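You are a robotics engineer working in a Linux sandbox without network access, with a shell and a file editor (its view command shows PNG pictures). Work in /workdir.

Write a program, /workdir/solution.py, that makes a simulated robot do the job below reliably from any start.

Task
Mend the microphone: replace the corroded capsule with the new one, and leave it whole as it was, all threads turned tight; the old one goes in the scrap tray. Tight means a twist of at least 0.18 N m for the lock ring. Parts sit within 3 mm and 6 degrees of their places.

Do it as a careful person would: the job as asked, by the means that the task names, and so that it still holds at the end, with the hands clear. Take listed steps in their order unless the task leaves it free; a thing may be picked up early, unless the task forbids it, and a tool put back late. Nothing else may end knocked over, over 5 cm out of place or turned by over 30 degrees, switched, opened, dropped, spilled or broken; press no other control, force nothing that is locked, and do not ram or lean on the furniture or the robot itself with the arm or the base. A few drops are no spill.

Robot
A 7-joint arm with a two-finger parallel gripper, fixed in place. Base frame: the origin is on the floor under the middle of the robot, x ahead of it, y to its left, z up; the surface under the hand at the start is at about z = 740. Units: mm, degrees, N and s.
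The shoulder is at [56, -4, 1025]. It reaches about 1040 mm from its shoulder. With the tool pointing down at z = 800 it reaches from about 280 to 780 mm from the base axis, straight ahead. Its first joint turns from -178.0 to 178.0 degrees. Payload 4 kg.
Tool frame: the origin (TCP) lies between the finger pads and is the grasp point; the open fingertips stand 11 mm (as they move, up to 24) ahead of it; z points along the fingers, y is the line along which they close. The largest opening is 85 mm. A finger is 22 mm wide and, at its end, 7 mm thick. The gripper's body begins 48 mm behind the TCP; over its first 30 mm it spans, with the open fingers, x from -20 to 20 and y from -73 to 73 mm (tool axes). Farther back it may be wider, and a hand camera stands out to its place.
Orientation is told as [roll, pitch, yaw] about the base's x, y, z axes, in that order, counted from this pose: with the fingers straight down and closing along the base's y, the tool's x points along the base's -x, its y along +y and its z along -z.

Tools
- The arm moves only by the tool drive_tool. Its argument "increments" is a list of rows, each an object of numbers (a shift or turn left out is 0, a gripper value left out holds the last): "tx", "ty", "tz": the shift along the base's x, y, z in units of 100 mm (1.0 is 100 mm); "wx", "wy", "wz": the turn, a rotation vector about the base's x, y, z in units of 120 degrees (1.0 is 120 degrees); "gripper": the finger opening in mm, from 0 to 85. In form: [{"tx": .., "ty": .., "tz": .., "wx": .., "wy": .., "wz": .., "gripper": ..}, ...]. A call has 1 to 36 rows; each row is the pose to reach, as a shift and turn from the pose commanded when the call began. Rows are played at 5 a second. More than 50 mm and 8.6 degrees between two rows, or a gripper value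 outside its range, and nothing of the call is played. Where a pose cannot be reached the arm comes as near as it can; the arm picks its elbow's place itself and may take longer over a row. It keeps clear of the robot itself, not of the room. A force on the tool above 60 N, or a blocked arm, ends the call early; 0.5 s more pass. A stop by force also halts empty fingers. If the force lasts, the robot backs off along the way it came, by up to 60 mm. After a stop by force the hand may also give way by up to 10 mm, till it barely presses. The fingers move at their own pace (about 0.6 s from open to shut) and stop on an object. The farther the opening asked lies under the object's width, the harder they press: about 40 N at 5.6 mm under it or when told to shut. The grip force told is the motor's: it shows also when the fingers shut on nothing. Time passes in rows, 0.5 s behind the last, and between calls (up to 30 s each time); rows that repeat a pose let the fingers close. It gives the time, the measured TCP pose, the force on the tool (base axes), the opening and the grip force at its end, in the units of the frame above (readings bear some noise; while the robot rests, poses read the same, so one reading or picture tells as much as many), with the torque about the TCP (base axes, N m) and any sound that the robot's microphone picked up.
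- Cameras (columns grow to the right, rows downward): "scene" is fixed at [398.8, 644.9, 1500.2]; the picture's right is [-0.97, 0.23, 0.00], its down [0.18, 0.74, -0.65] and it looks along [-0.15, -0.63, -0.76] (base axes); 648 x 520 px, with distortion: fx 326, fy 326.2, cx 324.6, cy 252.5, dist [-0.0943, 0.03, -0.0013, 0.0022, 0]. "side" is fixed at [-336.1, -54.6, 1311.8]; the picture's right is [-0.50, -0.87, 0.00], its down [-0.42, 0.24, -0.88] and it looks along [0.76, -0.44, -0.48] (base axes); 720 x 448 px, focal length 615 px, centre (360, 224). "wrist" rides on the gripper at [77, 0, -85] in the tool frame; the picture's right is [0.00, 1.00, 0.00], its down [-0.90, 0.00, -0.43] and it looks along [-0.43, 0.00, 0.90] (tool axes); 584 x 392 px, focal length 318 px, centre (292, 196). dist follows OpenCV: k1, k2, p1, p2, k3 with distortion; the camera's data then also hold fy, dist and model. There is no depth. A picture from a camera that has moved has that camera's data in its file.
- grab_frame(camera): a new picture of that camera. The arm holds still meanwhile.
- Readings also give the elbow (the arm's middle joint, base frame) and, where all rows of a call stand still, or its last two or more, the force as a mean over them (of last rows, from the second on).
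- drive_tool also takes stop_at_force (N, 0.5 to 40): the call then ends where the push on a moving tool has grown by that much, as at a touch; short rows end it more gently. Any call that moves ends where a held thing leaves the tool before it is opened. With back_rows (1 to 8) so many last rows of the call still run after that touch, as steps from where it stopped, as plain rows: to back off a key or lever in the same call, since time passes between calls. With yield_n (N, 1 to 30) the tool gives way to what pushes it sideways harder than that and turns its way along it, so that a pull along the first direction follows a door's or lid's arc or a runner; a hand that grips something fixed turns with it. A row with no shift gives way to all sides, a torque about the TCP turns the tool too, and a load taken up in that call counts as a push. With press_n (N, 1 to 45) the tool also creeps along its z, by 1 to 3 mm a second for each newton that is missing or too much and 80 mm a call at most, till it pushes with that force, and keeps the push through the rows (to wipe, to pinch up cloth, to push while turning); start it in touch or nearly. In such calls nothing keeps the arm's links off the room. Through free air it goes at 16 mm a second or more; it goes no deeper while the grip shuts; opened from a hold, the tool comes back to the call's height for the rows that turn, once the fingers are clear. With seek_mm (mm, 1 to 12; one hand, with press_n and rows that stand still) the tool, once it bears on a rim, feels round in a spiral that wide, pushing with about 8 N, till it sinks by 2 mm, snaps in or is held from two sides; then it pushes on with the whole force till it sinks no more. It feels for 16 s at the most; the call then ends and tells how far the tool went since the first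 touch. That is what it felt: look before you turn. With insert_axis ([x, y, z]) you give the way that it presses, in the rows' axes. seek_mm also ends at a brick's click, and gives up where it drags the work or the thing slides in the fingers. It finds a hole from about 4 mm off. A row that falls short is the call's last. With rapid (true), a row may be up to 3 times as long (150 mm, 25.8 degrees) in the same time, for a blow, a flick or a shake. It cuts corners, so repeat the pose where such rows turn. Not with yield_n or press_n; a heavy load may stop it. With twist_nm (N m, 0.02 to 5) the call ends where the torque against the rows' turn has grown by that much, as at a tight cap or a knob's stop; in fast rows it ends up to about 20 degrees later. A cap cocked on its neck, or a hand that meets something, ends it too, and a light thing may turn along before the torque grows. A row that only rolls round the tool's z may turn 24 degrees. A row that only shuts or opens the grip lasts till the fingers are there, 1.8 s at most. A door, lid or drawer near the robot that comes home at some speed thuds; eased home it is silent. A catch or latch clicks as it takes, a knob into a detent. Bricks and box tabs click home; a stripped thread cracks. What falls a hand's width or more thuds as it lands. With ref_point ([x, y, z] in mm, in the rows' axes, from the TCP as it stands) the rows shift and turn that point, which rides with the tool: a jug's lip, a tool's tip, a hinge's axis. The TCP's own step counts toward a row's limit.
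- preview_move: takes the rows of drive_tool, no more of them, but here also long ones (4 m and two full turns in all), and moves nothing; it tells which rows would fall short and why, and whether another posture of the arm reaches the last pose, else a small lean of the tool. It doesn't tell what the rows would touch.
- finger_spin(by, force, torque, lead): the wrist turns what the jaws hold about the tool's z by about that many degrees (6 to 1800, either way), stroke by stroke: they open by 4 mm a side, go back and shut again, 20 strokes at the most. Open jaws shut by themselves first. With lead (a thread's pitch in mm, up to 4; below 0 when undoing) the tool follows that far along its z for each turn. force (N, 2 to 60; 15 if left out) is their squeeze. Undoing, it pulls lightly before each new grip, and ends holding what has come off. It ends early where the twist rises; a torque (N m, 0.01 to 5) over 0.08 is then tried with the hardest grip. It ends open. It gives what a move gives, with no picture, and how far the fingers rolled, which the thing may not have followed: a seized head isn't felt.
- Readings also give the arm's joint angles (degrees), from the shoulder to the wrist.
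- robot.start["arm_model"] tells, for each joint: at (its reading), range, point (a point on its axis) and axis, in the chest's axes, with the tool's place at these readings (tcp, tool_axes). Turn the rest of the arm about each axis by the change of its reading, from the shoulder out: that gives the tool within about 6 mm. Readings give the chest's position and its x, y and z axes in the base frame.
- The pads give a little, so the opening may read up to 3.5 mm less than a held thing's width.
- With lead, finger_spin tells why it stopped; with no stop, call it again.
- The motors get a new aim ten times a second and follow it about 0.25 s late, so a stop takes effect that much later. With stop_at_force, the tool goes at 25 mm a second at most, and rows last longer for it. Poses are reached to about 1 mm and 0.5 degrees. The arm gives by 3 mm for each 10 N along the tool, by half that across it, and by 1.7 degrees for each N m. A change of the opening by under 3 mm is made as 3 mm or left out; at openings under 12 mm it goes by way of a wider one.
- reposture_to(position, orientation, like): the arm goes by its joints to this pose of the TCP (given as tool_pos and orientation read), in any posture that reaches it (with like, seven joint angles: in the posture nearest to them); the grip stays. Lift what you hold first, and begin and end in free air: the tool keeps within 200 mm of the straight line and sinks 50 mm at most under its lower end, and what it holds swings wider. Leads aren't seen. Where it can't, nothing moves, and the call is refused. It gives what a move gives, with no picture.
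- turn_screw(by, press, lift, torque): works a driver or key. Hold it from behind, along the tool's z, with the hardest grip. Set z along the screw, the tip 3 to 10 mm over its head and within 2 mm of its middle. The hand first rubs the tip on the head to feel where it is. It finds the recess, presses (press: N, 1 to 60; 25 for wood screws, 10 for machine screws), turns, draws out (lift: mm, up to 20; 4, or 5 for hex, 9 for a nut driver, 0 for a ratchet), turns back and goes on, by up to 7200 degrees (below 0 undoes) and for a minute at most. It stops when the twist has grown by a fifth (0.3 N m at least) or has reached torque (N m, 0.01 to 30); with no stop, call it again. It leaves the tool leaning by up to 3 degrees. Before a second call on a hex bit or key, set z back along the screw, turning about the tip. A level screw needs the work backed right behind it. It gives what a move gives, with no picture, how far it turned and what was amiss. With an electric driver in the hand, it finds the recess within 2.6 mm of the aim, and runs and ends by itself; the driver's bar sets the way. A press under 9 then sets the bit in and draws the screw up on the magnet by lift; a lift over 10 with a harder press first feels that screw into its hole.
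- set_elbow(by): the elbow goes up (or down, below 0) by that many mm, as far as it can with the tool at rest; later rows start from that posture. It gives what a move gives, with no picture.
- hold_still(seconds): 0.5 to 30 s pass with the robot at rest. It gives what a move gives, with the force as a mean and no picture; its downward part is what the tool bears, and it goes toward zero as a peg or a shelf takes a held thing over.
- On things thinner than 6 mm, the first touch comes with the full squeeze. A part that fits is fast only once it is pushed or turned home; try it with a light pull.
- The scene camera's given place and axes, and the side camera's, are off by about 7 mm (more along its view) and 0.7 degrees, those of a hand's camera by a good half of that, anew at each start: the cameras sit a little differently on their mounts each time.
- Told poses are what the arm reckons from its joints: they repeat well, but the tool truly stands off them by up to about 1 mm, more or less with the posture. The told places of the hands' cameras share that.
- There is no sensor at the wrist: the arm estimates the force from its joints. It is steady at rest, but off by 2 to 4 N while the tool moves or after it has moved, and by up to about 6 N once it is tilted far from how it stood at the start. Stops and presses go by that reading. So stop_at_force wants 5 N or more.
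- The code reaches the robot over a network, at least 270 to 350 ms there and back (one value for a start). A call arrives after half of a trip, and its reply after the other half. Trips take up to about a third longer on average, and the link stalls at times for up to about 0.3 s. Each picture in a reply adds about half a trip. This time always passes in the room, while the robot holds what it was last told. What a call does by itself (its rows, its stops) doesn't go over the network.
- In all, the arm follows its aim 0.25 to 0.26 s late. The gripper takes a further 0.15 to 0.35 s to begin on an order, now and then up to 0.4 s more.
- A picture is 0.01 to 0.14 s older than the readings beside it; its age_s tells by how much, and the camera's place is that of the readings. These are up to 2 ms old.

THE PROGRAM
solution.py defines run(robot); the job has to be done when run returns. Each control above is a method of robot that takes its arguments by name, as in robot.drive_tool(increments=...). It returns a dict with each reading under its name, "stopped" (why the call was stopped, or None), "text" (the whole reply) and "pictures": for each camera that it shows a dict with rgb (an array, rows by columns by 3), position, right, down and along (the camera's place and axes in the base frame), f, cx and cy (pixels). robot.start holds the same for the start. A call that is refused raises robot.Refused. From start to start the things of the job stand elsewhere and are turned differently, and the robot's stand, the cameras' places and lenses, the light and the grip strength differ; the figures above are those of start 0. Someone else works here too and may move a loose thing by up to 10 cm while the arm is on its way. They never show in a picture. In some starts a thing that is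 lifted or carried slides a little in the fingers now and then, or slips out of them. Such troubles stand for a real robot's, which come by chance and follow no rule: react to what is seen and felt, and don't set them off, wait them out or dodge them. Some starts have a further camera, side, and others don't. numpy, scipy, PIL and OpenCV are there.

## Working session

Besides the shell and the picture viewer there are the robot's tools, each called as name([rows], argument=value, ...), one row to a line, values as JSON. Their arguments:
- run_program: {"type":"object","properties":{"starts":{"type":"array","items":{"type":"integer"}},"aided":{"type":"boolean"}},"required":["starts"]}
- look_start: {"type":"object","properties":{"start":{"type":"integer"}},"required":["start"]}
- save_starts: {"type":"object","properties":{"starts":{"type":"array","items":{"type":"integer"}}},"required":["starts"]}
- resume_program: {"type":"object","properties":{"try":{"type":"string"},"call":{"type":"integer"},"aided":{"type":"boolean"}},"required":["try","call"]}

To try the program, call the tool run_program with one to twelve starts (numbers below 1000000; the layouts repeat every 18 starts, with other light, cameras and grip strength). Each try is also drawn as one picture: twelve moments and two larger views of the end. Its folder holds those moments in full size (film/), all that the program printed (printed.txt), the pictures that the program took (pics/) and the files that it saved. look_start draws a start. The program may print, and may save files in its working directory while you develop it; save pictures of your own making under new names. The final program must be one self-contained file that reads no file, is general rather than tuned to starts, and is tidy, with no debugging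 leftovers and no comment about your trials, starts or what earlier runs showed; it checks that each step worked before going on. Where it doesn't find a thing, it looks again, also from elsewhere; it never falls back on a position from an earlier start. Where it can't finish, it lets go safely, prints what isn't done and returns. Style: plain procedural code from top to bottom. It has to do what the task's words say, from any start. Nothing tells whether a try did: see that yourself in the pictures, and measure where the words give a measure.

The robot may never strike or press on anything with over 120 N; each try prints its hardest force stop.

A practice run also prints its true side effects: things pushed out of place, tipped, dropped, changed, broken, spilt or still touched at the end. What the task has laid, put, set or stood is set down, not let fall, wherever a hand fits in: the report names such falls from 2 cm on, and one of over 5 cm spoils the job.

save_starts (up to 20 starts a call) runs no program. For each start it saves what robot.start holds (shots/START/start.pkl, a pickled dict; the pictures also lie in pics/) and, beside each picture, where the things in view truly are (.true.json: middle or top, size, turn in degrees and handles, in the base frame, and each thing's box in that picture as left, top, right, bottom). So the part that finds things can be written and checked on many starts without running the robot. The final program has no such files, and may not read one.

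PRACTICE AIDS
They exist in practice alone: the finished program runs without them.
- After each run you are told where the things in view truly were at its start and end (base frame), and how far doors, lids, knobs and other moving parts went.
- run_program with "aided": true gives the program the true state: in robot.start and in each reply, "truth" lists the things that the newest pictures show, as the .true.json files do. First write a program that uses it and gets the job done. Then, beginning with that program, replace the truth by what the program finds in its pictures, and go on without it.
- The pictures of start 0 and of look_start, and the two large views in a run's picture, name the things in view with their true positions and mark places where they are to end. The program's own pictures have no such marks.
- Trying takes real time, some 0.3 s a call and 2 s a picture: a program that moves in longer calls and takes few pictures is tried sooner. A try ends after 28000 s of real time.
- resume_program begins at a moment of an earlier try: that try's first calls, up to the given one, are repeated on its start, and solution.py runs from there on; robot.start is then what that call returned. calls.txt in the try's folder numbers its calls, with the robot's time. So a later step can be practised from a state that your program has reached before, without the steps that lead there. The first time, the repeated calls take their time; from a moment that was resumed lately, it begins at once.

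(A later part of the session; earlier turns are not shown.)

```bash
cd /workdir && cat src/c_find.py src/d_move.py
```

```text
# ---------------------------------------------------------------- finding things

def tint(colours):
    """Log colour as warmth, redness and brightness."""
    r, g, b = np.moveaxis(np.log(np.asarray(colours, np.float32) + 6), -1, 0)
    return np.stack([r - b, r - g, g], -1)


def centre_map(point):
    ticks = (np.arange(CELLS) - CELLS / 2) * CELL
    state['grid'] = np.stack(np.broadcast_arrays(ticks[:, None], ticks[None], 0.0), -1) + at_height(point, TABLE)


def cell_of(points):
    cells = np.round((points[..., :2] - state['grid'][0, 0, :2]) / CELL).astype(int)
    return tuple(np.moveaxis(np.clip(cells, 0, CELLS - 1), -1, 0))


def laid_flat(view, image, height):
    """An image that belongs to the view, thrown onto the map at a height; and where that is in sight."""
    pixels = project(view, state['grid'] + height * UP)
    return sample(image, pixels), sample(view['hidden'], pixels) == 0


def patches(views, colour, radius, height, within):
    """The spots on the map that look most like a round patch of this colour."""
    total, count = np.zeros((2, CELLS, CELLS), np.float32)
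    for view in views:
        likeness = np.exp(-0.5 * (((tint(view['image']) - tint(colour)) / [0.25, 0.13, 0.5]) ** 2).sum(-1))
        flat, seen = laid_flat(view, likeness.astype(np.float32), height)
        total += flat * seen
        count += seen
    likeness = total / (count + 0.3)
    score = cv2.GaussianBlur(likeness, (0, 0), 0.55 * radius / CELL) - cv2.GaussianBlur(likeness, (0, 0), 1.1 * radius / CELL)
    score *= within & (score == ndimage.maximum_filter(score, int(radius / CELL)))
    best = np.argsort(-score, axis=None)[:5]
    return state['grid'].reshape(-1, 3)[best[score.flat[best] > 0.25 * score.max()]]


def resting_poses(name, spot):
    """Some of the poses in which a thing may rest near a spot."""
    if name == 'new capsule' and places['holder'] and distance(upright(spot), places['holder']) < 20:
        return [upright(spot + [x, y, IN_HOLDER], yaw) for x in (-2, 2) for y in (-2, 2) for yaw in range(0, 180, 12)]
    if 'capsule' in name:
        return [(spot + 9 * UP, rot('xz', (100, yaw))) for yaw in range(0, 360, 20)]
    if name in ('holder', 'tray'):
        return [upright(spot, yaw) for yaw in range(0, 180, 10)]
    steps = np.linspace(-0.45, 0.45, 7) * THINGS[name][2]
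    return [upright(spot + [x, y, 0]) for x in steps for y in steps]


def search(views, name, within=True):
    """The pose in which a thing rests on the bench, or None."""
    model, best, quality = model_of(name), None, 0.48
    spots = list(patches(views, *THINGS[name][1:], within))
    if name == 'new capsule' and places['holder']:
        spots.append(places['holder'][0])
    for spot in spots:
        for pose in sorted(resting_poses(name, spot), key=lambda pose: -agreement(views, model, pose, 3))[:2]:
            pose, found = fit(views, model, pose, slack_of(name), (7, 4, 2.5))
            if found > quality:
                best, quality = pose, found
    return best


def find_mat(views):
    """The pose of the blue mat under the microphone, with its x pointing away from the robot."""
    warmth = np.full((CELLS, CELLS), np.inf, np.float32)
    for view in views:
        flat, seen = laid_flat(view, cv2.GaussianBlur(tint(view['image'])[..., 0], (0, 0), 1.5), 0)
        warmth[seen] = np.minimum(warmth, flat)[seen]
    middle = state['grid'][CELLS // 2, CELLS // 2]
    apart = np.linalg.norm(state['grid'] - middle, axis=-1)
    usual = np.percentile(warmth[abs(apart - 100) < 25], 25)
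    blue = np.where(warmth < np.inf, np.clip((usual + 0.1 - warmth) / 0.05, -1, 1), 0).astype(np.float32)
    choices = []
    for yaw in outward(middle) + np.arange(-60, 61, 4):
        outside = (abs(placed(state['grid'], inverse(upright(middle, yaw)))[..., :2]) - MAT_HALVES).max(-1)
        score = cv2.filter2D(blue, -1, np.float32(-np.sign(outside) * (outside < 30)), borderType=cv2.BORDER_CONSTANT)
        score[apart > 260] = 0
        choices.append((score.max(), upright(state['grid'].reshape(-1, 3)[score.argmax()], yaw)))
    return fit(views, MAT, max(choices, key=lambda choice: choice[0])[1], TURNING, (10, 6, 4, 2.5))[0]


def off_mat(points):
    """How far points lie outside the mat; below zero on it."""
    return (abs(placed(points, inverse(state['mat']))[..., :2]) - MAT_HALVES).max(-1)


def bare_ground(view):
    """The pixels that show bare mat or bench: smooth areas that reach the mat or its sides, and shadows on the bench."""
    logs = cv2.GaussianBlur(np.log(view['image'] + 10), (0, 0), 1.0)
    slope = np.hypot(*(np.linalg.norm(cv2.Sobel(logs, -1, *d) / 8, axis=2) for d in ((1, 0), (0, 1))))
    deep, wide = MAT_HALVES
    seeds = silhouette(view, [box((-deep, deep - 10), (-wide - 20, wide + 20), (0,))], state['mat'], 0) > view['hidden']
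    limit = 2.2 * np.median(slope[seeds]) + 0.012 if seeds.any() else 0
    labels, count = ndimage.label(cv2.erode(np.uint8((slope < limit) & (view['hidden'] == 0)), np.ones((3, 3))))
    tints, ground, bench = tint(cv2.GaussianBlur(view['image'], (0, 0), 1.2)), np.zeros(count + 1, bool), []
    for label in np.flatnonzero(np.bincount(labels[seeds], minlength=1)[1:] > 120) + 1:
        usual = np.median(tints[labels == label], 0)
        ground[label] = -0.4 < usual[0] < 0.42 and usual[2] > np.median(tints[seeds, 2]) - 0.45
        bench += [usual] * int(ground[label])
    mask = cv2.dilate(np.uint8(ground[labels]), disc(4))
    if bench:
        shaded = (abs(tints - max(bench, key=lambda usual: usual[0]) + [0, 0, 0.6]) < [0.045, 0.04, 0.6]).all(-1)
        mask |= cv2.dilate(cv2.erode(np.uint8(shaded), disc(2)), disc(3))
    return cv2.morphologyEx(mask, cv2.MORPH_CLOSE, disc(3))


def map_clutter(views):
    """How high unknown things may stand: all space is taken but that through which ground was seen.

    Only broad things beside the mat are taken to be tall, and cards lean back behind it.
    """
    masks = []
    for view in views:
        mask = bare_ground(view)
        for name, pose in places.items():
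            if pose:
                mask |= silhouette(view, [points for points, _ in model_of(name)], pose, 6)
        masks.append(mask.astype(np.float32))
    heights = np.zeros((CELLS, CELLS))
    for height in range(6, 80, 8):
        free = np.zeros((CELLS, CELLS), bool)
        for view, mask in zip(views, masks):
            flat, seen = laid_flat(view, mask, height)
            free |= seen & (flat > 0.5)
        heights[~ndimage.binary_closing(free, border_value=1)] = height + 8 if height < 78 else np.inf
    deep, wide = MAT_HALVES
    back, side, _ = np.moveaxis(placed(state['grid'], inverse(state['mat'])), -1, 0)
    leaning = 1.5 * (back - deep)
    broad = cv2.dilate(cv2.erode(np.uint8(heights > 70), disc(14)), disc(20))
    highest = np.where(off_mat(state['grid']) < 5, 18, np.maximum(leaning, np.where(broad, 84, 60)) * (back > -deep))
    card = np.maximum(leaning, 0) * (abs(side) < wide + 15)
    state['clutter'] = np.where(card > 0, card, np.minimum(heights, highest))


def free_room(but):
    """For each height, in steps of 5, the distance from each cell to what stands there; below zero inside it."""
    heights = state['clutter'].copy()
    solids = [placed(points, pose) for name, pose in places.items() if pose and name not in but for points, _ in model_of(name)]
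    for points in solids:
        mask = np.zeros((CELLS, CELLS), np.uint8)
        cv2.fillConvexPoly(mask, cv2.convexHull(np.stack(cell_of(points)[::-1], -1).astype(np.int32)), 1)
        heights = np.maximum(heights, mask * (points[:, 2].max() - TABLE + 2))
    layers = [np.uint8(heights > level) for level in range(0, 330, 5)]
    return CELL * np.array([cv2.distanceTransform(1 - taken, cv2.DIST_L2, 5).clip(0, 99)
                            - cv2.distanceTransform(taken, cv2.DIST_L2, 5).clip(0, 99) for taken in layers])


def clearance(room, points, pose):
    world = placed(points, pose)
    levels = np.clip((world[:, 2] - TABLE) // 5, 0, len(room) - 1).astype(int)
    return room[(levels,) + cell_of(world)].min()


# ---------------------------------------------------------------- moving

def tool_pose():
    reading = state['reading']
    return np.array(reading['tool_pos'], float), rot('xyz', reading['orientation']) @ hand(180)


def measure_arm(start):
    joints = np.array(start['arm_model']['point'], float)
    state['shoulder'] = at_height(joints[0], joints[1, 2]) @ np.array(start['chest axes']) + start['chest position']
    state['links'] = [np.linalg.norm(a - b) for a, b in
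                      ((joints[1], joints[3]), (joints[3], joints[5]), (joints[5], start['arm_model']['tcp']))]


def outward(point):
    """The azimuth in which the arm points to get there."""
    return heading(point - state['shoulder'])


def wrist_of(tool):
    return tool[0] - state['links'][2] * tool[1][:, 2] - state['shoulder']


def swing_and_azimuth(rotation):
    """Split a tool's rotation into a lean and the camera's azimuth without that lean."""
    axis = np.cross(-UP, rotation[:, 2])
    swing = axis * np.degrees(np.arccos(np.clip(-rotation[2, 2], -1, 1))) / (np.linalg.norm(axis) + 1e-12)
    return swing, heading(turn_by(-swing) @ rotation[:, 0])


def twist_of(tool):
    """How far the camera is turned from pointing away from the robot."""
    return wrap(swing_and_azimuth(tool[1])[1] - outward(tool[0]))


def comfortable(tool):
    """Whether the arm, elbow up, takes this pose well inside the ranges of its joints."""
    upper, lower, _ = state['links']
    wrist = wrist_of(tool)
    span = np.linalg.norm(wrist)
    if not 290 < span < upper + lower - 20 or np.hypot(*wrist[:2]) < 220:
        return False
    rise = np.arcsin(wrist[2] / span) - np.arccos((span ** 2 + lower ** 2 - upper ** 2) / (2 * span * lower))
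    forearm = np.cos(rise) * toward(heading(wrist)) + np.sin(rise) * UP
    hinge = np.cross(tool[1][:, 2], forearm)
    bend = np.degrees(np.arccos(forearm @ tool[1][:, 2]))
    roll = np.degrees(np.arctan2(-hinge @ tool[1][:, 0], hinge @ tool[1][:, 1]))
    twist = twist_of(tool)
    return 22 < bend < 108 and max(abs(roll), abs(twist)) < 163 and abs(roll - twist) < 100


def eased(tool):
    """The pose with the fingers swung outward as far as the arm needs to reach it."""
    point, rotation = tool
    for _ in range(100):
        if np.linalg.norm(wrist_of((point, rotation))) < sum(state['links'][:2]) - 16:
            break
        rotation = turn_by(0.5 * toward(outward(point) - 90)) @ rotation
    return point, rotation


def note(reading, aim=None):
    """Keep a reading, and with it the commanded pose as the mean of what the last readings tell of it."""
    state['reading'] = reading
    now = tool_pose()
    if aim is None or distance(aim, now) > 2.5:
        state['aim'], state['calls'] = now, 1
    else:
        state['calls'] += 1
        share = 1 / min(state['calls'], 8)
        state['aim'] = aim[0] + share * (now[0] - aim[0]), turn_by(share * turn_of(now[1] @ aim[1].T)) @ aim[1]
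    return reading


def drive(poses, gap=None, origin=None, **options):
    """Play poses as rows, each a step from the commanded pose."""
    point, rotation = origin or state['aim']
    rows = []
    for to, turned in poses:
        steps = np.r_[(to - point) / 100, turn_of(turned @ rotation.T) / 120]
        rows.append(dict(zip(('tx', 'ty', 'tz', 'wx', 'wy', 'wz'), steps.tolist())))
        if gap is not None:
            rows[-1]['gripper'] = float(gap)
    reading = state['robot'].drive_tool(increments=rows, **options)
    return note(reading, None if reading['stopped'] or 'press_n' in options else poses[-1])


def move(goal, step=30.0, turn_step=7.0, **options):
    """A short, straight move."""
    point, rotation = state['aim']
    shift, turn = goal[0] - point, turn_of(goal[1] @ rotation.T)
    count = int(np.clip(np.ceil(max(np.linalg.norm(shift) / step, np.linalg.norm(turn) / turn_step)), 1, 36))
    return drive([(point + share * shift, turn_by(share * turn) @ rotation)
                  for share in np.arange(1, count + 1) / count], **options)


def rise(by, **options):
    return move(raised(state['aim'], by), **options)


def roll(by, **options):
    return move((state['aim'][0], rot('z', by) @ state['aim'][1]), **options)


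def set_gap(gap):
    return drive([state['aim']] * 3, gap)


def travel(goal, gap=None):
    """Go up, across with the hand upright and the wrist turning within its range, and down to the goal."""
    start = state['aim']
    swing, last_swing = swing_and_azimuth(start[1])[0], swing_and_azimuth(goal[1])[0]
    joint = state['reading']['joint angles'][6]
    first = np.r_[start[0], swing, joint + wrap(twist_of(start) - joint)]
    last = np.r_[goal[0], last_swing, twist_of(goal)]
    stops = [first, last]
    if np.linalg.norm(last[:2] - first[:2]) > 20 or np.linalg.norm(last[3:] - first[3:]) > 15:
        above, over = (np.r_[stop[:2], max(stop[2], CRUISE), stop[3:]] for stop in stops)
        level = np.r_[1, 1, 1, 0, 0, 0, 1] if np.linalg.norm(last_swing - swing) > 30 or abs(last[6] - first[6]) > 60 else 1
        stops = [first, above, above * level, over * level, over, last]
    poses = [start]
    for stop, following in zip(stops, stops[1:]):
        way = np.linspace(stop, following, int(np.linalg.norm((following - stop) * ([0.2] * 3 + [1] * 4))) + 2)
        way = [eased((at[:3], turn_by(at[3:6]) @ hand(outward(at[:3]) + at[6]))) for at in way]
        for here, ahead in zip(way, way[1:]):
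            if distance(ahead, poses[-1]) > 40 or np.linalg.norm(turn_of(ahead[1] @ poses[-1][1].T)) > 8:
                poses.append(here)
        poses.append(way[-1])
    for done in range(0, len(poses) - 1, 20):
        if drive(poses[done + 1:done + 21], gap, poses[done])['stopped']:
            raise RuntimeError('the arm was stopped on its way: ' + state['reading']['stopped'])


def descend(goal, beyond=0.0):
    """Feel down to the goal, and slowly beyond it, passing brief jolts; tell how far above it the tool ends."""
    touched = np.inf
    for _ in range(6):
        slow = beyond and state['aim'][0][2] - goal[0][2] < 9
        stopped = move(raised(goal, -beyond if slow else 6 * (beyond > 0)), 2 if slow else 30, stop_at_force=7)['stopped']
        above = tool_pose()[0][2] - goal[0][2]
        if stopped and (above < 2 or touched - above < 1) or not stopped and (slow or not beyond):
            break
        touched = above if stopped else touched
    return above
```

```bash
cd /workdir && cat src/e_job.py
```

```text
# ---------------------------------------------------------------- keeping track of the bench

def look_from(point, azimuth, lean=0.0):
    travel((point, hand(azimuth, lean)))
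    return look()


def overview(pose, spread=1.0):
    """High pictures of the bench around a pose whose x points away from the robot."""
    spots = [(-90, -210 * spread, 360), (40, 0, 360), (-110, 150 * spread, 360)]
    if (state['aim'][0] - pose[0]) @ pose[1][:, 1] > 0:
        spots.reverse()
    return [look_from(placed(np.array(spot), pose), heading(pose[1][:, 0]), 25) for spot in spots]


def find_microphone():
    """Look along the bench for the microphone, and learn from it how the camera sits on the hand."""
    first, model, lens_slack = outward(state['aim'][0]), model_of('microphone'), (4, 4, 4, 0.5, 0.5, 0.5)
    for turn in (0, 30, -30, 60, -60, 95, -95, 130, -130):
        state['lens'] = np.zeros(6)
        azimuth = np.clip(first + turn, -160, 160)
        view = look_from(at_height(state['shoulder'] + 430 * toward(azimuth), TABLE + 400), azimuth, 25)
        centre_map(view['position'])
        pose = search([view], 'microphone')
        if not pose:
            continue
        azimuth = outward(pose[0])
        views = overview(upright(pose[0], azimuth))
        pose, quality = fit(views, model, pose, SLIDING, (12, 7, 4, 2.5), lens_slack)
        if quality < 0.55:
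            continue
        state['lens'] = np.zeros(6)
        near = [look_from(pose[0] + height * UP + aside * toward(azimuth + twist + 90), azimuth + twist, lean)
                for twist, height, aside, lean in ((0, 220, 0, 25), (45, 280, 70, 0), (135, 205, 0, 0),
                                                   (-45, 205, 0, 0), (-135, 280, -70, 0))]
        pose, quality = fit(near, model, pose, SLIDING, (14, 8, 4, 2.5), lens_slack)
        if quality > 0.7:
            places['microphone'] = pose
            centre_map(pose[0])
            state['mat'] = find_mat(views)
            centre_map(state['mat'][0])
            return
    raise RuntimeError('the microphone was not found')


def survey(spread=1.0):
    """Find every thing anew and map what stands around."""
    views = state['views'] = overview(state['mat'], spread)
    for name, pose in places.items():
        if not pose or fit(views, model_of(name), pose, slack_of(name), (4, 2.5))[1] < 0.5:
            places[name] = search(views, name, off_mat(state['grid']) < 160 * spread) or pose
    map_clutter(views)


def refit(views, name):
    """Bring a thing's pose up to date; tell whether it is still about where it was."""
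    pose, model = places[name], model_of(name)
    if name == 'microphone' and 'basket' not in fitted:
        pose = fit(views, STAND, pose, SLIDING)[0]
        pose = max((upright(pose[0], yaw) for yaw in range(0, 180, 6)), key=lambda pose: agreement(views, model[2:], pose, 2))
    pose, quality = fit(views, model, pose, slack_of(name), (9, 5, 2.5, 2.5))
    if quality < 0.5 or distance(pose, places[name]) > 10:
        return False
    places[name] = pose
    return True


def locate(name, both_sides=False):
    """Measure a thing's pose from just above it, and search for it if it is not where it was."""
    for spread in (1.0, 1.0, 1.7, 0.3, None):
        if places[name]:
            spot = places[name][0]
            top = max(points[:, 2].max() for points, _ in model_of(name))
            height = TABLE + top + 42 if name == 'microphone' and not state['held'] else CRUISE
            side = 90 if state['reading']['joint angles'][6] > 0 else -90
            views = [look_from(at_height(spot, height), outward(spot) + twist)
                     for twist in ((side, -side) if both_sides or spread != 1 else (0,))]
            if refit(views, name):
                return views
        if spread:
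            survey(spread)
    raise RuntimeError(f'the {name} was not found')


def spots_on_mat(margin, spacing):
    spots = state['grid'][::spacing, ::spacing].reshape(-1, 3)
    return spots[off_mat(spots) < -margin]


def workable(tool):
    return comfortable(tool) and comfortable(raised(tool, 50))


def best_of(choices, lack):
    """The choice with the highest score, which comes first in it."""
    if not choices:
        raise RuntimeError(lack)
    return max(choices, key=lambda choice: choice[0])


# ---------------------------------------------------------------- holding things

def gripping(least=4, most=85):
    reading = state['reading']
    return least < reading['finger_gap'] < most and reading['finger_force'] > 0.8


def close_on(name, pose, tool, width):
    """Go down around a thing and grip it; on a miss, open and go back up."""
    opening = state['reading']['finger_gap']
    move(raised(tool, state['aim'][0][2] - tool[0][2]))
    if descend(tool) < 2.5:
        set_gap(SQUEEZE[name])
        if gripping((SQUEEZE[name] or width) - 4.5, width + 4.5):
            point, rotation = compose(inverse(state['aim']), pose)
            state.update(held=name, hold=(point * [1, 0, 1], rotation))
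            return True
        set_gap(opening)
    rise(50)
    return False


def pick_up(name, tool, opening, width):
    """Take a thing off the bench, after a last look from just above it."""
    grasp = compose(inverse(places[name]), tool)
    travel(raised(tool, 45), opening)
    pose, quality = fit([look()], model_of(name), places[name], slack_of(name)[:6] + (0, 0, 0))
    if quality < 0.4 or distance(pose, places[name]) > 5 or not close_on(name, pose, compose(pose, grasp), width):
        return False
    del places[name]
    return True


def carry(tool):
    """Travel with the held thing; tell whether it is still in the hand."""
    travel(tool)
    if not gripping():
        places[state['held']], state['held'] = None, None
        set_gap(85)
    return bool(state['held'])


def measure_hold(view, slack):
    """See how the held thing sits between the fingers."""
    point, rotation = view['tool']
    view = dict(view, hidden=view['fingers'], position=(view['position'] - point) @ rotation, axes=rotation.T @ view['axes'])
    pose, quality = fit([view], model_of(state['held']), state['hold'], slack, (10, 6, 4, 2.5))
    if quality > 0.45:
        state['hold'] = pose


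def let_go(opening):
    set_gap(opening)
    state['held'] = None
    rise(50)


def set_down(tool, opening):
    """Lower the held thing onto the bench, where the tool's pose would leave it, and let go."""
    name = state['held']
    if carry(raised(tool, 20)):
        descend(tool, 6)
        point, rotation = compose(state['aim'], state['hold'])
        height, tilt = (9, 100) if 'capsule' in name else (0, 0)
        places[name] = at_height(point, TABLE + height), rot('xz', (tilt, heading(rotation[:, 0])))
        let_go(opening)


def parking(name):
    """The tool's pose that sets a part down on a free spot of the mat."""
    room, points, choices = free_room([]), hand_points(WIDTH[name] + 22), []
    for spot in spots_on_mat(45, 8):
        around = clearance(room, lathe((30, 2)), upright(spot))
        for twist in (0, -45, 45, -90, 90):
            tool = spot + GRIP[name] * UP, hand(outward(spot) + twist)
            if around > 5 and workable(tool):
                margin = min(around, clearance(room, points, tool) + 10, 35)
                choices.append((margin - distance(upright(spot), places['microphone']) / 15 - abs(twist) / 45, tool))
    return best_of(choices, f'there is no room for the {name}')[1]


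# ---------------------------------------------------------------- loose capsules

def standing(pose):
    return pose[1][2, 2] > 0.9


def capsule_grasp(pose, turn, lean, along):
    """The tool's pose around a lying capsule, fingertips just off the bench, so far along it from its disc."""
    pins = heading(-pose[1][:, 2])
    rotation = hand(pins + turn, lean)
    aside = -6.5 * lean / 55
    depth = (6.5 - (11 - abs(aside)) * np.sin(np.radians(abs(lean)))) / np.cos(np.radians(lean))
    return pose[0] + along * toward(pins) - rotation @ [aside, 0, 23.2 - depth], rotation


def steep_grasp(room, pose):
    """The roomiest way to take a lying capsule from above: the tool's pose, the opening and the width."""
    choices = []
    for along, opening, width, turns in ((0, 46, 33, (-15, 0, 15)), (0, 40, 33, (0,)), (26, 36, 24, (0,))):
        points = hand_points(opening)
        tips = points[:, 2] > 0
        for turn in [side + turn for side in (0, 180) for turn in turns]:
            for lean in range(-30, 31, 10):
                tool = capsule_grasp(pose, turn, lean, along)
                if workable(tool):
                    margin = min(clearance(room, points[tips], tool) + 6, clearance(room, points[~tips], tool), 16)
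                    choices.append((margin + opening / 6 - abs(lean) / 10 - abs(wrap(2 * turn)) / 15, tool, opening, width))
    return best_of(choices, 'a capsule lies out of reach')[1:]


def face_grasps(pose):
    """The two ways to take a standing capsule by its faces."""
    return [(pose[0] + GRIP['new capsule'] * UP, hand(heading(pose[1][:, 0]) + side)) for side in (0, 180)]


def roomy_spot(room, pose, hold):
    """A pose in which to lay the new capsule so that it can be taken aslant."""
    points, choices = hand_points(46), []
    for spot in spots_on_mat(35, 10):
        around = clearance(room, lathe((40, -8)), upright(at_height(spot, pose[0][2])))
        for yaw in range(0, 360, 20) if around > 0 else ():
            there = at_height(spot, pose[0][2]), rot('z', yaw) @ pose[1]
            tools = capsule_grasp(there, 0, 55, 0), compose(there, inverse(hold))
            if all(workable(tool) for tool in tools):
                margin = min([30, around + 10] + [clearance(room, points, tool) for tool in tools])
                choices.append((margin - distance(there, places['holder']) / 40, there))
    return best_of(choices, 'there is no room to turn the new capsule up')[1]


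def pose_in_holder(room, hold):
    """The pose, standing in the holder, that leaves most room for the hand that brings the capsule."""
    points, choices = hand_points(50), []
    for yaw in range(0, 360, 10):
        pose = upright(places['holder'][0] + IN_HOLDER * UP, yaw)
        tool = compose(pose, inverse(hold))
        if workable(tool):
            later = max(clearance(room, points, each) for each in face_grasps(pose))
            choices.append((min(clearance(room, points, tool), 25) + min(later - 8, 0), pose))
    return best_of([choice for choice in choices if choice[0] > -15], 'there is no room at the holder')[1]


def stand_capsule():
    """Get the new capsule to stand in its holder, pins down."""
    for _ in range(8):
        close = locate('new capsule', not (places['new capsule'] and standing(places['new capsule'])))
        pose = places['new capsule']
        if standing(pose):
            return
        map_clutter(close + state['views'])
        room = free_room(['new capsule'])
        tool = capsule_grasp(pose, 0, 55, 0)
        if not workable(tool) or clearance(room, hand_points(46), tool) < 10:
            tool, opening, width = steep_grasp(room, pose)
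            there = roomy_spot(room, pose, compose(inverse(tool), pose))
            if pick_up('new capsule', tool, opening, width):
                set_down(compose(there, inverse(state['hold'])), 46)
            continue
        locate('holder')
        goal = pose_in_holder(room, compose(inverse(tool), pose))
        if not pick_up('new capsule', tool, 46, 33) or not carry(raised(compose(goal, inverse(state['hold'])), 35)):
            continue
        measure_hold(look(), (3, 0.5, 3, 0, 5, 0, 0, 5, 0))
        final = compose(goal, inverse(state['hold']))
        move(raised(final, 20))
        if descend(final, 5) < 4:
            places['new capsule'] = goal
            let_go(50)
        else:
            set_down(compose(pose, inverse(state['hold'])), 46)
    raise RuntimeError('the new capsule could not be stood up')


# ---------------------------------------------------------------- the parts of the microphone

def seat_of(name):
    point, rotation = raised(places['microphone'], SEAT[name])
    return point, rotation if 'capsule' in name else np.eye(3)


def least_twisted(tools):
    return min(tools, key=lambda tool: abs(twist_of(tool)))


def grip_fitted(name):
    """Grip a part that is on the microphone."""
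    for _ in range(3):
        locate('microphone')
        pose = seat_of(name)
        tool = least_twisted(face_grasps(pose)) if 'capsule' in name else (pose[0] + GRIP[name] * UP, hand(outward(pose[0])))
        travel((at_height(tool[0], state['aim'][0][2]), tool[1]), WIDTH[name] + 24)
        if close_on(name, pose, tool, WIDTH[name]):
            return
    raise RuntimeError(f'the {name} could not be gripped')


def lift_off(name):
    """Draw the held part straight up until it is clear of the microphone."""
    if rise(ENTRY[name] + 12, stop_at_force=12)['stopped']:
        raise RuntimeError(f'the {name} does not come off')
    fitted.remove(name)


def unscrew():
    """Loosen the ring while pressing the microphone onto the mat, then spin it off."""
    rise(-7)
    roll(60)
    rise(7)
    for _ in range(4):
        if note(state['robot'].finger_spin(by=-1800, force=30, lead=-1))['finger_force'] > 10:
            return
    raise RuntimeError('the ring does not come off its thread')


def screw_tight():
    for _ in range(3):
        if note(state['robot'].finger_spin(by=900, force=20, lead=1, torque=0.25))['stopped']:
            set_gap(0)
            rise(-5)
            tight = roll(-36, turn_step=1.5, twist_nm=0.3)['stopped']
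            rise(3)
            if tight:
                return
    raise RuntimeError('the ring does not get tight')


def off_seat(name):
    """Look from two sides how far a part is from its seat: in mm and in degrees, or None if it is not there."""
    was, fitted[:] = fitted[:], [part for part in fitted if part != name] + [name]
    views = locate('microphone', True)
    fitted[:] = was
    seat, model = seat_of(name), BASKET[1:] if name == 'basket' else model_of(name)
    pose, quality = fit(views, model, seat, (1, 1, 4, 2, 2, 0, 0, 0, 0), (12, 7, 4, 2.5))
    return distance(pose, seat), quality


def fell_back(name):
    """Tell whether a part that slipped out of the fingers is on the microphone rather than the bench."""
    survey()
    if places[name]:
        return False
    del places[name]
    fitted.append(name)
    return True


def take_off(name):
    for _ in range(4):
        survey()
        tool = parking(name)
        grip_fitted(name)
        if name == 'ring':
            unscrew()
        lift_off(name)
        set_down(tool, WIDTH[name] + 22)
        if places[name] or not fell_back(name):
            return
    raise RuntimeError(f'the {name} keeps slipping out of the fingers')


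def in_tray():
    views = locate('tray')
    inside = (abs(placed(state['grid'], inverse(places['tray']))[..., :2]) < [48, 38]).all(-1)
    flat, seen = laid_flat(views[0], tint(views[0]['image']), 14)
    return (inside & seen & (flat[..., 0] < 0.7)).sum() * CELL ** 2


def lay_in_tray(tilts, height):
    """Set the held capsule down in the tray so that it comes to lie along it."""
    locate('tray')
    room, points, choices = free_room(['tray']), hand_points(40), []
    for side in (-90, 90):
        for tilt in tilts:
            rotation = places['tray'][1] @ rot('xz', (tilt, side))
            disc = places['tray'][0] - 22 * toward(heading(rotation[:, 2])) + 33 * rotation[:, 2]
            tool = eased(raised(compose((at_height(disc, TABLE + height), rotation), inverse(state['hold'])), 30))
            choices.append((min(clearance(room, points, raised(tool, -30)), 20) - abs(twist_of(tool)) / 20, tool))
    tool = max(choices, key=lambda choice: choice[0])[1]
    if carry(tool):
        descend(raised(tool, -30), 15)
        let_go(40)


def scrap_old_capsule():
    grip_fitted('old capsule')
    rise(25, step=2)
    lift_off('old capsule')
    lay_in_tray((-12, 12), 37)
    if in_tray() < 200:
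        raise RuntimeError('the old capsule is not in the tray')


def hover(name):
    """Carry the held part to above its seat; give the tool's pose that seats it, or None if it is lost."""
    for _ in range(3):
        seat = seat_of(name)
        tools = [compose((seat[0], rot('z', side) @ seat[1]), inverse(state['hold'])) for side in (0, 180)]
        tool = tools[0] if 'capsule' not in name and comfortable(tools[0]) else least_twisted(tools)
        if not carry(raised(tool, ENTRY[name] + 25)):
            return None
        view = look()
        pose, quality = fit([view], STAND, places['microphone'], SLIDING)
        if quality > 0.5 and distance(pose, places['microphone']) < 2.5:
            hold = state['hold']
            measure_hold(view, (3, 0.5, 3, 0, 5, 0, 0, 0, 0))
            state['hold'] = hold
            return tool
        locate('microphone', True)
    raise RuntimeError('the microphone does not stay where it was seen')


def press_home(tool):
    """Set the held capsule's pins on the socket and press; tell whether it snapped in."""
    move(raised(tool, 18))
    descend(raised(tool, 10), 10)
    for options in ({'press_n': 22}, {'press_n': 33}, {'press_n': 45}):
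        snapped = 'snap' in drive([state['aim']] * 10, **options)['text']
        if snapped or tool_pose()[0][2] - tool[0][2] < 1:
            break
    rise(state['reading']['ft_force'][2] / 2)
    return snapped


def fit_new_capsule():
    for _ in range(5):
        locate('microphone', True)
        stand_capsule()
        room, points = free_room(['new capsule']), hand_points(32)
        tool = best_of([(min(clearance(room, points, tool), 15) - abs(twist_of(tool)) / 90, tool)
                        for tool in face_grasps(places['new capsule']) if workable(tool)], 'the holder is out of reach')[1]
        tool = pick_up('new capsule', tool, 32, 12) and hover('new capsule')
        if not tool:
            continue
        if press_home(tool):
            fitted.append('new capsule')
            let_go(40)
            off_seat('new capsule')
            return
        raise RuntimeError('no snap')
    raise RuntimeError('the new capsule could not be fitted')


def slide_on(name, tool):
    """Lower the held part over the microphone; tell whether it got down to its seat."""
    move(raised(tool, ENTRY[name] + 8))
    return descend(tool, 8) < (6 if name == 'ring' else 2.5)


def put_back(name):
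    opening = WIDTH[name] + 22
    for _ in range(5):
        locate(name)
        room, points, pose = free_room([name]), hand_points(opening), places[name]
        tools = [(pose[0] + GRIP[name] * UP, hand(outward(pose[0]) + twist)) for twist in (0, -45, 45, -90, 90, -135, 135)]
        tool = best_of([(min(clearance(room, points, tool), 15), tool) for tool in tools if workable(tool)],
                       f'the {name} is out of reach')[1]
        tool = pick_up(name, tool, opening, WIDTH[name]) and hover(name)
        if not tool:
            continue
        if not slide_on(name, tool):
            rise(ENTRY[name] + 20)
            set_down(parking(name), opening)
            continue
        if name == 'ring':
            screw_tight()
        fitted.append(name)
        let_go(opening)
        off_seat(name)
        return
    raise RuntimeError(f'the {name} could not be put back')


def begin(robot):
    state.update(robot=robot, lens=np.zeros(6), held=None)
    places.clear()
    places.update(dict.fromkeys(('microphone', 'holder', 'tray', 'new capsule')))
    fitted[:] = ['old capsule', 'basket', 'ring', 'foam']
    note(robot.start)
    measure_arm(robot.start)


def run(robot):
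    begin(robot)
    find_microphone()
    survey()
    stand_capsule()
    for name in ('foam', 'ring', 'basket'):
        take_off(name)
    scrap_old_capsule()
    fit_new_capsule()
    for name in ('basket', 'ring', 'foam'):
        put_back(name)
    rise(120)
```

```bash
cd /workdir && cat dev/hooks.py dev/tools2.py dev/resume.py dev/sv.py lg.sh; ls runs | tail -30; cat dev/t10.py dev/t14.py dev/t16.py
```

```text
# ======== development hooks
import pickle as _pk, time as _tm, traceback as _tb
_log = open('log.txt', 'w')
_T = {}
_NAMES = {'microphone': 'studio microphone', 'holder': 'capsule holder', 'tray': 'scrap tray', 'new capsule': 'capsule', 'old capsule': 'corroded capsule',
          'foam': 'foam windshield', 'ring': 'lock ring', 'basket': 'mesh basket'}
np.set_printoptions(precision=1, suppress=True)
def _fmt(x):
    if isinstance(x, tuple) and len(x) == 2 and getattr(x[1], 'shape', None) == (3, 3):
        return '<%s yaw %.1f tilt %.1f>' % (x[0], heading(x[1][:, 0]), np.degrees(np.arccos(np.clip(abs(x[1][2, 2]), 0, 1))))
    if isinstance(x, (tuple, list)): return '(' + ', '.join(_fmt(y) for y in x[:4]) + ')' if len(x) < 8 else '..'
    if isinstance(x, dict): return 'v%s' % x.get('n', '')
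    if isinstance(x, np.ndarray): return str(x) if x.size < 10 else '..'
    if isinstance(x, float): return '%.2f' % x
    return str(x)
def _say(*a):
    print('  ' * _T.get('depth', 0) + ' '.join(x if isinstance(x, str) else _fmt(x) for x in a), file=_log, flush=True)
def _tr(name):
    for t in _T.get('truth') or []:
        if t['name'] == _NAMES.get(name) and 'centre' in t: return 'T %s y%s t%s' % (t['centre'], t['yaw'], t['tilt'])
    return ''
def _watch(r, n):
    tool = np.array(r['tool_pos'], float), rot('xyz', r['orientation']) @ hand(180)
    last = _T.setdefault('last', {})
    for name, full in _NAMES.items():
        t = next((t for t in r['truth'] or [] if t['name'] == full and 'centre' in t), None)
        if not t: continue
        c = np.array(t['centre'], float); held = state.get('held') == name
        if held:
            rel = compose(inverse(tool), (c, rot('z', t['yaw']) @ rot('x', t['tilt'])))
            was = last.get(name)
            if not was or was[0] != 'held': last[name] = ('held', rel, t['tilt'])
            elif distance(rel, was[1]) > 2.2 and r['finger_force'] > 0.8 or r['finger_force'] <= 0.8 and distance(rel, was[1]) > 15:
                _say('!! SLID', name, '#%d' % n, 'in tool', was[1][0], '->', rel[0], _tr(name), 'tool', tool, 'gap', r['finger_gap']); last[name] = ('held', rel, t['tilt'])
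        else:
            was = last.get(name)
            if was and was[0] == 'free' and np.linalg.norm(c - was[1]) > 3.5: _say('!! MOVED', name, '#%d' % n, was[1], '->', _tr(name), 'tool', tool)
            if not was or was[0] != 'free' or np.linalg.norm(c - was[1]) > 3.5: last[name] = ('free', c)
class _Robot:
    def __init__(self, r): self._r = r; self.start = r.start; self.Refused = r.Refused; self.calls = 0; self.pics = 0
    def __getattr__(self, k):
        f = getattr(self._r, k)
        def call(**kw):
            r = f(**kw); self.calls += 1
            if 'truth' in r: _T['truth'] = r['truth']
            if 'truth' in r and 'tool_pos' in r: _watch(r, self.calls)
            if k == 'grab_frame':
                self.pics += 1; _T['pic'] = r['pictures']['wrist']
            else:
                heard = [l for l in r['text'].split('\n') if l.startswith(('heard', 'fingers rolled')) or 'short' in l or 'since' in l]
                opts = {a: b for a, b in kw.items() if a != 'increments'}
                if heard or r['stopped'] or 'press_n' in opts or k != 'drive_tool' or abs(r['ft_force'][2]) > 8 or _T.get('verbose'):
                    _say('#%d' % self.calls, k, str(opts), 't', r['time_s'], str(r['tool_pos']), 'F', str(r['ft_force']), 'Mz', r['moment'][2], 'gap', r['finger_gap'], r['finger_force'], str(heard), (r['stopped'] or '')[:100])
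            return r
        return call
def _wrap(name, after=None):
    f = globals()[name]
    def g(*a, **k):
        if name not in ('best_of', 'close_on', 'measure_hold', 'steep_grasp', 'roomy_spot', 'pose_in_holder', 'parking', 'descend'): _say('>', name, *a, '#%d t%.0f' % (state['robot'].calls, state['reading']['time_s']))
        _T['depth'] = _T.get('depth', 0) + 1
        try: r = f(*a, **k)
        finally: _T['depth'] -= 1
        if r is not None or after: _say('<', name, r, *(after(*a) if after else ()))
        return r
    globals()[name] = g
_look = look
def look():
    v = _look(); v['n'] = state['robot'].pics
    p = dict(_T['pic']); p['rgb'] = cv2.imencode('.png', p['rgb'])[1]
    p.update(tool=v['tool'], gap=state['reading']['finger_gap'], truth=_T.get('truth'), call=state['robot'].calls,
             state={k: x for k, x in state.items() if k in ('lens', 'held', 'hold', 'width', 'mat', 'shoulder', 'links')}, places=dict(places), fitted=list(fitted))
    _pk.dump(p, open('v%03d.pkl' % v['n'], 'wb'))
    return v
_fit = fit
def fit(views, model, pose, *a, **k):
    r = _fit(views, model, pose, *a, **k)
    if not _T.get('quiet'): _say('fit', views, 'moved', r[0][0] - pose[0], 'turn', turn_of(r[0][1] @ pose[1].T), 'q %.2f' % r[1])
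    else: _T['qs'].append(round(float(r[1]), 2))
    return r
_search = search
def search(views, name, *a):
    _T['quiet'] = True; _T['qs'] = []
    r = _search(views, name, *a); _T['quiet'] = False
    _say('search', name, r, str(sorted(_T['qs'])[::-1][:5]), _tr(name)); return r
_held = lambda *a: ('hold', state.get('hold'), 'world', compose(tool_pose(), state['hold']) if state.get('hold') else None, _tr(state['held']))
for _n, _a in dict(find_microphone=lambda: (state['lens'], state['mat']), survey=None, locate=lambda n, *a: (places[n], _tr(n)), close_on=lambda *a: _held() + ('gap', state['reading']['finger_gap'], state['reading']['finger_force']), measure_hold=_held,
                   set_down=None, stand_capsule=None, unscrew=None, screw_tight=None, in_tray=lambda: (_tr('old capsule'),), off_seat=lambda n: (_tr(n),), fell_back=None, press_home=lambda t: (_tr('new capsule'),), slide_on=lambda n, t: (_tr(n),), hover=None, descend=None,
                   take_off=None, scrap_old_capsule=None, bring_down=lambda n, *a: (_tr(n),), fit_new_capsule=None, put_back=None, best_of=None).items():
    if _n in globals(): _wrap(_n, _a)
_run = run
def run(robot):
    t0 = _tm.time(); r = _Robot(robot)
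    try: _run(r)
    except Exception:
        _say(_tb.format_exc()); print(_tb.format_exc()[-120:])
    print('calls', r.calls, 'pics', r.pics, 'sim', state['reading']['time_s'], 'real', round(_tm.time() - t0))
import pickle, glob, sys, types, numpy as np, cv2
sys.path.insert(0,'/workdir/dev')
from mont import mont
def build(*names):
    M = types.ModuleType('M')
    files = sorted(glob.glob('/workdir/src/*.py'))
    exec(compile(''.join(open(f).read() for f in files), 'main', 'exec'), M.__dict__)
    M.state.update(lens=np.zeros(6), held=None, shoulder=np.array([56., -4, 1025]))
    return M
def load(M, path):
    p = pickle.load(open(path, 'rb')); v = M.make_view(p, p['tool'], p['gap']); v['truth'] = p.get('truth'); v['rgb'] = p['rgb']; v['gap'] = p['gap']; return v
def truth(v, name):
    for t in v['truth'] or []:
        if t['name'] == name and 'centre' in t: return t
def draw(M, view, items, k=3, half=None, gamma=0.7, label=None):
    im = (np.clip(view['rgb'][:, :, ::-1] / 255., 0, 1) ** gamma * 255).astype(np.uint8)
    im = cv2.resize(im, None, fx=k, fy=k, interpolation=cv2.INTER_CUBIC); c = None
    for model, pose in items:
        if pose is None: continue
        px = M.outline(view, model, pose)[1]
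        for u in px: cv2.circle(im, tuple(int(round((x + .5) * k - .5)) for x in u), 1, (0, 255, 0), -1)
        if c is None and len(px): c = ((px.min(0) + px.max(0)) / 2 * k).astype(int)
    if half:
        if c is None: c = np.array(im.shape[1::-1]) // 2
        im = cv2.copyMakeBorder(im, half, half, half, half, cv2.BORDER_CONSTANT); im = im[c[1]:c[1] + 2 * half, c[0]:c[0] + 2 * half].copy()
    if label: cv2.putText(im, label, (3, 14), 0, 0.5, (0, 255, 255), 1)
    return im
def loadv(M, run, n):
    p = pickle.load(open(sorted(glob.glob(f'/workdir/runs/{run}*/v{n:03d}.pkl'), key=len)[0], 'rb'))
    p['rgb'] = cv2.imdecode(p['rgb'], 1)
    M.state.update(p['state']); M.places.clear(); M.places.update(p['places']); M.fitted[:] = p['fitted']
    if 'mat' in p['state']:
        if isinstance(M.state['mat'][0], tuple): M.state['mat'] = M.state['mat'][0]
        M.centre_map(M.state['mat'][0])
    v = M.make_view(p, p['tool'], p['gap']); v.update(truth=p['truth'], rgb=p['rgb'], gap=p['gap'], call=p['call'], n=n); return v
def heat(M, h): return cv2.applyColorMap(np.uint8(np.clip(h * 1.6, 0, 255)), cv2.COLORMAP_JET)
# resume.py RUN VIEW  -> prints python that restores the program's state from a saved view
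import sys, pickle, glob, base64
p = pickle.load(open(sorted(glob.glob(f'/workdir/runs/{sys.argv[1]}*/v{int(sys.argv[2]):03d}.pkl'), key=len)[0], 'rb'))
blob = base64.b64encode(pickle.dumps({k: p[k] for k in ('state', 'places', 'fitted')})).decode()
print(f'''
def _restore(robot):
    import base64
    p = _pk.loads(base64.b64decode("{blob}"))
    state.update(p['state'], robot=robot); places.clear(); places.update(p['places']); fitted[:] = p['fitted']
    state['mat'] = state['mat'][0] if isinstance(state['mat'][0], tuple) else state['mat']; centre_map(state['mat'][0]); note(robot.start); _T['truth'] = robot.start.get('truth')
''')
# sv.py run cols scale n[:name] ...  draws known things on saved views
from tools2 import *
M=build(); run=sys.argv[1]; cols=int(sys.argv[2]); k=float(sys.argv[3]); ims=[]
for a in sys.argv[4:]:
    v=loadv(M,run,int(a)); items=[(M.model_of(n),p) for n,p in M.places.items() if p]
    im=draw(M,v,items,k,label=f'v{a} #{v["call"]}')
    if M.state['held']:
        for u in M.outline(dict(v,hidden=v['fingers']),M.THINGS[M.state['held']][0],M.compose(v['tool'],M.state['hold']))[1]: cv2.circle(im,tuple(int((x+.5)*k) for x in u),1,(255,0,255),-1)
    ims.append(im)
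mont(ims,cols,'/workdir/v/m.png')
#!/bin/bash
# lg.sh run from to
grep -v "^ *fit (v.*q 0.[6-9]" $(ls -d runs/$1* | head -1)/log.txt | sed -n "${2:-1},${3:-999}p" | cut -c1-${4:-200} | sed 's/stopped in row.*/STOP/; s/drive_tool //'
005_start0
006_start0
007_start0
008_start0
009_start0
010_start0
011_start1
011_start11
011_start2
011_start3
011_start4
011_start5
011_start6
011_start7
011_start8
012_start0
013_start0
014_start0
015_start0
016_start2
017_start2
019_start2
019_start3
019_start8
020_start1
020_start11
020_start4
020_start5
020_start7
020_start8
from tools2 import *
np.set_printoptions(precision=1,suppress=True)
M=build(); ims=[]
for run in sys.argv[1:]:
    sv=[loadv(M,run,n) for n in (10,11,12)]; close=[loadv(M,run,n) for n in (13,14)]; v15=loadv(M,run,15)
    M.map_clutter(close+sv); pose=M.places['new capsule']; room=M.free_room(['new capsule'])
    tool,op,w=M.steep_grasp(room,pose)
    c=np.array(M.cell_of(pose[0])); sl=(slice(c[0]-50,c[0]+50),slice(c[1]-50,c[1]+50))
    h=np.minimum(M.state['clutter'],159)
    im=cv2.resize(heat(M,h[sl]),None,fx=4,fy=4,interpolation=cv2.INTER_NEAREST)
    rgb=cv2.resize(np.uint8(M.laid_flat(close[0],close[0]['image'],0)[0][sl][...,::-1]),None,fx=4,fy=4)
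    def dots(P,col):
        for p in P:
            u=((p[:2]-M.state['grid'][0,0,:2])/2.5-c+50+.5)*4
            for I in (im,rgb): cv2.circle(I,(int(u[1]),int(u[0])),1,col,-1)
    P=M.hand_points(op); dots(M.placed(P[P[:,2]>10],tool),(255,255,255))
    for pts,_ in M.CAPSULE: dots(M.placed(pts,pose),(0,255,255))
    dots(M.placed(M.HOLDER[0][0],M.places['holder']),(0,255,0))
    m=close[0]; g=M.bare_ground(m); 
    ims+=[rgb,im,cv2.resize(np.uint8(m['rgb'][...,::-1]*(0.35+0.65*g[...,None])),(596,400))]
mont(ims,3,'/workdir/v/m.png')
from tools2 import *
np.set_printoptions(precision=1,suppress=True,linewidth=200)
M=build(); ims=[]
for run in sys.argv[1:]:
    sv=[loadv(M,run,n) for n in (10,11,12)]; close=[loadv(M,run,n) for n in (13,14)]; loadv(M,run,13)
    M.map_clutter(close+sv); room=M.free_room(['new capsule']); P=M.hand_points(46)
    print(run,M.state['links'],M.state['shoulder'])
    for back in (120,60,0,-60,-120):
        row=[]
        for side in (150,75,0,-75,-150):
            spot=M.placed(np.array([back,side,9.]),M.state['mat']); s=''
            for yaw in range(0,360,30):
                pose=(spot,M.rot('xz',(100,M.outward(spot)+yaw-90))); tool=M.capsule_grasp(pose,0,55,0)
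                c=M.clearance(room,P,tool)
                s+='.' if not M.workable(tool) else '-' if c<10 else 'o' if c<25 else 'O'
            row.append(s)
        print('  '.join(row))
from tools2 import *
import os
M=build(); out={}
for d in sorted(glob.glob('/workdir/runs/0[12]*')):
    run=os.path.basename(d)
    if run<'014' or run[:3] in('016','017'): continue
    for f in sorted(glob.glob(d+'/v*.pkl')):
        p=pickle.load(open(f,'rb'))
        if p['state'].get('held'): out.setdefault(p['state']['held']+('F' if p['gap']<20 else ''),[]).append((run,int(f[-7:-4])))
pickle.dump(out,open('held.pkl','wb'))
ims=[]
for key in ('new capsuleF','new capsule','basket','ring','foam'):
    print(key,len(out[key]))
    for run,n in [x for x in out[key] if x[0]>'019_start3'][:4]:
        v=loadv(M,run,n); im=draw(M,v,[],2,label=f'{run} {n}')
        for u in M.outline(dict(v,hidden=v['fingers']),M.THINGS[M.state['held']][0],M.compose(v['tool'],M.state['hold']))[1]: cv2.circle(im,tuple(int((x+.5)*2) for x in u),1,(255,0,255),-1)
        ims.append(im[280:780,360:810] if 'caps' not in key else cv2.resize(im[330:663,435:735],(450,500)))
    while len(ims)%4: ims.append(ims[-1]*0)
mont(ims[:12],4,'/workdir/v/m.png')
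```

View /workdir/start0/pics/000_scene.png

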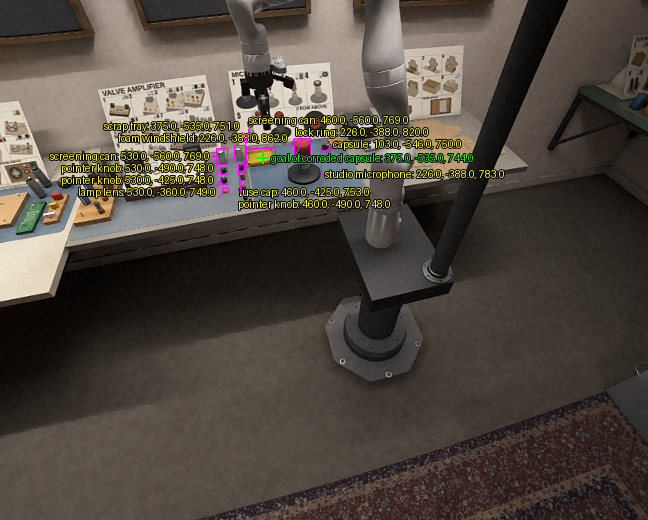

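```bash
cd /workdir/dev && python t10.py 020_start5 020_start11 020_start8 && cd .. && ./lg.sh 020_start5 1 60 220
```

```text
> find_microphone #0 t0
  search microphone <[ 415.6 -306.4  740. ] yaw 0.0 tilt 0.0> [0.94, 0.94, 0.34, 0.24, 0.24] T [417.0, -305.0, 783.0] y-132.0 t0
< find_microphone None [-2.9  2.   1.2  0.2 -0.  -0.1] <[ 350.9 -245.   740. ] yaw -45.1 tilt 0.0>
> survey #20 t41
  search holder <[ 314.6 -426.1  740. ] yaw 134.9 tilt 0.0> [0.89, 0.89] T [315.0, -428.0, 749.0] y-135.0 t0
  search tray <[ 535.7 -217.4  740. ] yaw 45.2 tilt 0.0> [0.64, 0.64] 
  search new capsule <[ 310.5 -498.4  749. ] yaw 41.4 tilt 81.3> [0.71, 0.69, 0.37, 0.37, 0.37] T [305.0, -494.0, 750.0] y41.0 t100
> stand_capsule #27 t55
  > locate new capsule True #27 t55
  < locate (v13, v14) <[ 310.2 -499.3  749. ] yaw 41.2 tilt 80.5> T [305.0, -494.0, 750.0] y41.0 t100
  < best_of (-3.9922504, <[ 291.8 -478.2  767.3] yaw -48.8 tilt 10.0>, 36, 24)
  < best_of (-5.57, <[ 300.9 -345.   749. ] yaw -38.8 tilt 80.5>)
  fit (v15) moved [ 0.5 -0.1  0. ] turn [-0.  -0.   0.5] q 0.58
      #37 {'stop_at_force': 7} t 79.80 [291.6, -478.5, 782.1] F [0.3, -0.8, 2.8] Mz 0.03 gap 35.60 0.20 [] STOP
      #38 {'stop_at_force': 7} t 81.10 [291.4, -478.7, 782.1] F [0.7, -0.3, 3.5] Mz 0.19 gap 35.60 0.00 [] STOP
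    < descend 14.84
  < close_on False hold None world None  gap 35.60 0.00
  > locate new capsule True #39 t82
  < locate (v16, v17) <[ 310.4 -499.6  749. ] yaw 41.0 tilt 80.3> T [305.0, -494.0, 750.0] y41.0 t100
  < best_of (-3.9922504, <[ 292.  -478.4  767.3] yaw -49.0 tilt 10.0>, 36, 24)
  < best_of (-5.57, <[ 300.9 -345.   749. ] yaw -39.0 tilt 80.3>)
      #49 {'stop_at_force': 7} t 105.20 [292.4, -478.1, 782.2] F [0.0, 0.0, 1.7] Mz 0.13 gap 35.60 0.00 [] STOP
      #50 {'stop_at_force': 7} t 106.60 [292.6, -478.2, 782.2] F [0.9, 0.3, 1.4] Mz 0.13 gap 35.60 0.00 [] STOP
    < descend 14.94
  < close_on False hold None world None  gap 35.60 0.10
  > locate new capsule True #51 t108
  < locate (v19, v20) <[ 310.3 -499.5  749. ] yaw 41.2 tilt 80.6> T [305.0, -494.0, 750.0] y41.0 t100
  < best_of (-3.9922504, <[ 291.9 -478.4  767.3] yaw -48.8 tilt 10.0>, 36, 24)
  < best_of (-5.57, <[ 300.9 -345.   749. ] yaw -38.8 tilt 80.6>)
      #61 {'stop_at_force': 7} t 130.90 [291.5, -478.0, 782.2] F [0.0, -0.2, 3.0] Mz 0.06 gap 35.60 0.50 [] STOP
      #62 {'stop_at_force': 7} t 132.20 [292.2, -479.4, 782.1] F [0.8, -0.3, 1.5] Mz 0.11 gap 35.60 0.10 [] STOP
    < descend 14.84
  < close_on False hold None world None  gap 35.60 0.10
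  > locate new capsule True #63 t133
  < locate (v22, v23) <[ 310.3 -499.4  749. ] yaw 41.1 tilt 80.7> T [305.0, -494.0, 750.0] y41.0 t100
  < best_of (-3.9922504, <[ 291.9 -478.3  767.3] yaw -48.9 tilt 10.0>, 36, 24)
  < best_of (-5.57, <[ 300.9 -345.   749. ] yaw -38.9 tilt 80.7>)
      #73 {'stop_at_force': 7} t 156.50 [292.8, -478.0, 782.1] F [0.8, -0.8, 3.9] Mz -0.02 gap 35.60 0.00 [] STOP
      #74 {'stop_at_force': 7} t 157.80 [292.7, -478.4, 782.2] F [-0.8, -0.7, 2.6] Mz 0.04 gap 35.60 0.00 [] STOP
    < descend 14.94
  < close_on False hold None world None  gap 35.60 0.10
  > locate new capsule True #75 t159
  < locate (v25, v26) <[ 310.5 -499.7  749. ] yaw 41.4 tilt 80.1> T [305.0, -494.0, 750.0] y41.0 t100
  < best_of (-3.9922504, <[ 292.  -478.7  767.3] yaw -48.6 tilt 10.0>, 36, 24)
  < best_of (6.58, <[ 300.9 -270.   749. ] yaw -38.6 tilt 80.1>)
      !! MOVED holder #85 [ 315. -428.  749.] -> T [318.0, -430.0, 749.0] y-134.0 t0 tool <[ 292.4 -477.6  782.1] yaw -48.4 tilt 9.8>
      #85 {'stop_at_force': 7} t 182.20 [292.4, -477.6, 782.1] F [-0.1, -0.9, 2.6] Mz 0.30 gap 35.60 0.60 [] STOP
      #86 {'stop_at_force': 7} t 183.50 [292.2, -478.1, 782.1] F [0.9, -1.0, 1.7] Mz 0.14 gap 35.60 0.00 [] STOP
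    < descend 14.84
  < close_on False hold None world None  gap 35.60 0.20
  > locate new capsule True #87 t185
  < locate (v28, v29) <[ 310.5 -499.5  749. ] yaw 41.2 tilt 79.8> T [305.0, -494.0, 750.0] y41.0 t100
  < best_of (-3.9922504, <[ 292.1 -478.4  767.3] yaw -48.8 tilt 10.0>, 36, 24)
  < best_of (-5.57, <[ 300.9 -345.   749. ] yaw -38.8 tilt 79.8>)
      #97 {'stop_at_force': 7} t 208.10 [292.2, -478.4, 782.1] F [1.4, -0.5, 2.8] Mz 0.43 gap 35.60 0.60 [] STOP
      #98 {'stop_at_force': 7} t 209.30 [292.3, -478.8, 781.7] F [0.9, -0.8, 1.7] Mz -0.05 gap 35.60 0.00 [] STOP
    < descend 14.44
  < close_on False hold None world None  gap 35.60 0.10
  > locate new capsule True #99 t210
  < locate (v31, v32) <[ 310.2 -499.5  749. ] yaw 41.0 tilt 79.7> T [305.0, -494.0, 750.0] y41.0 t100
```

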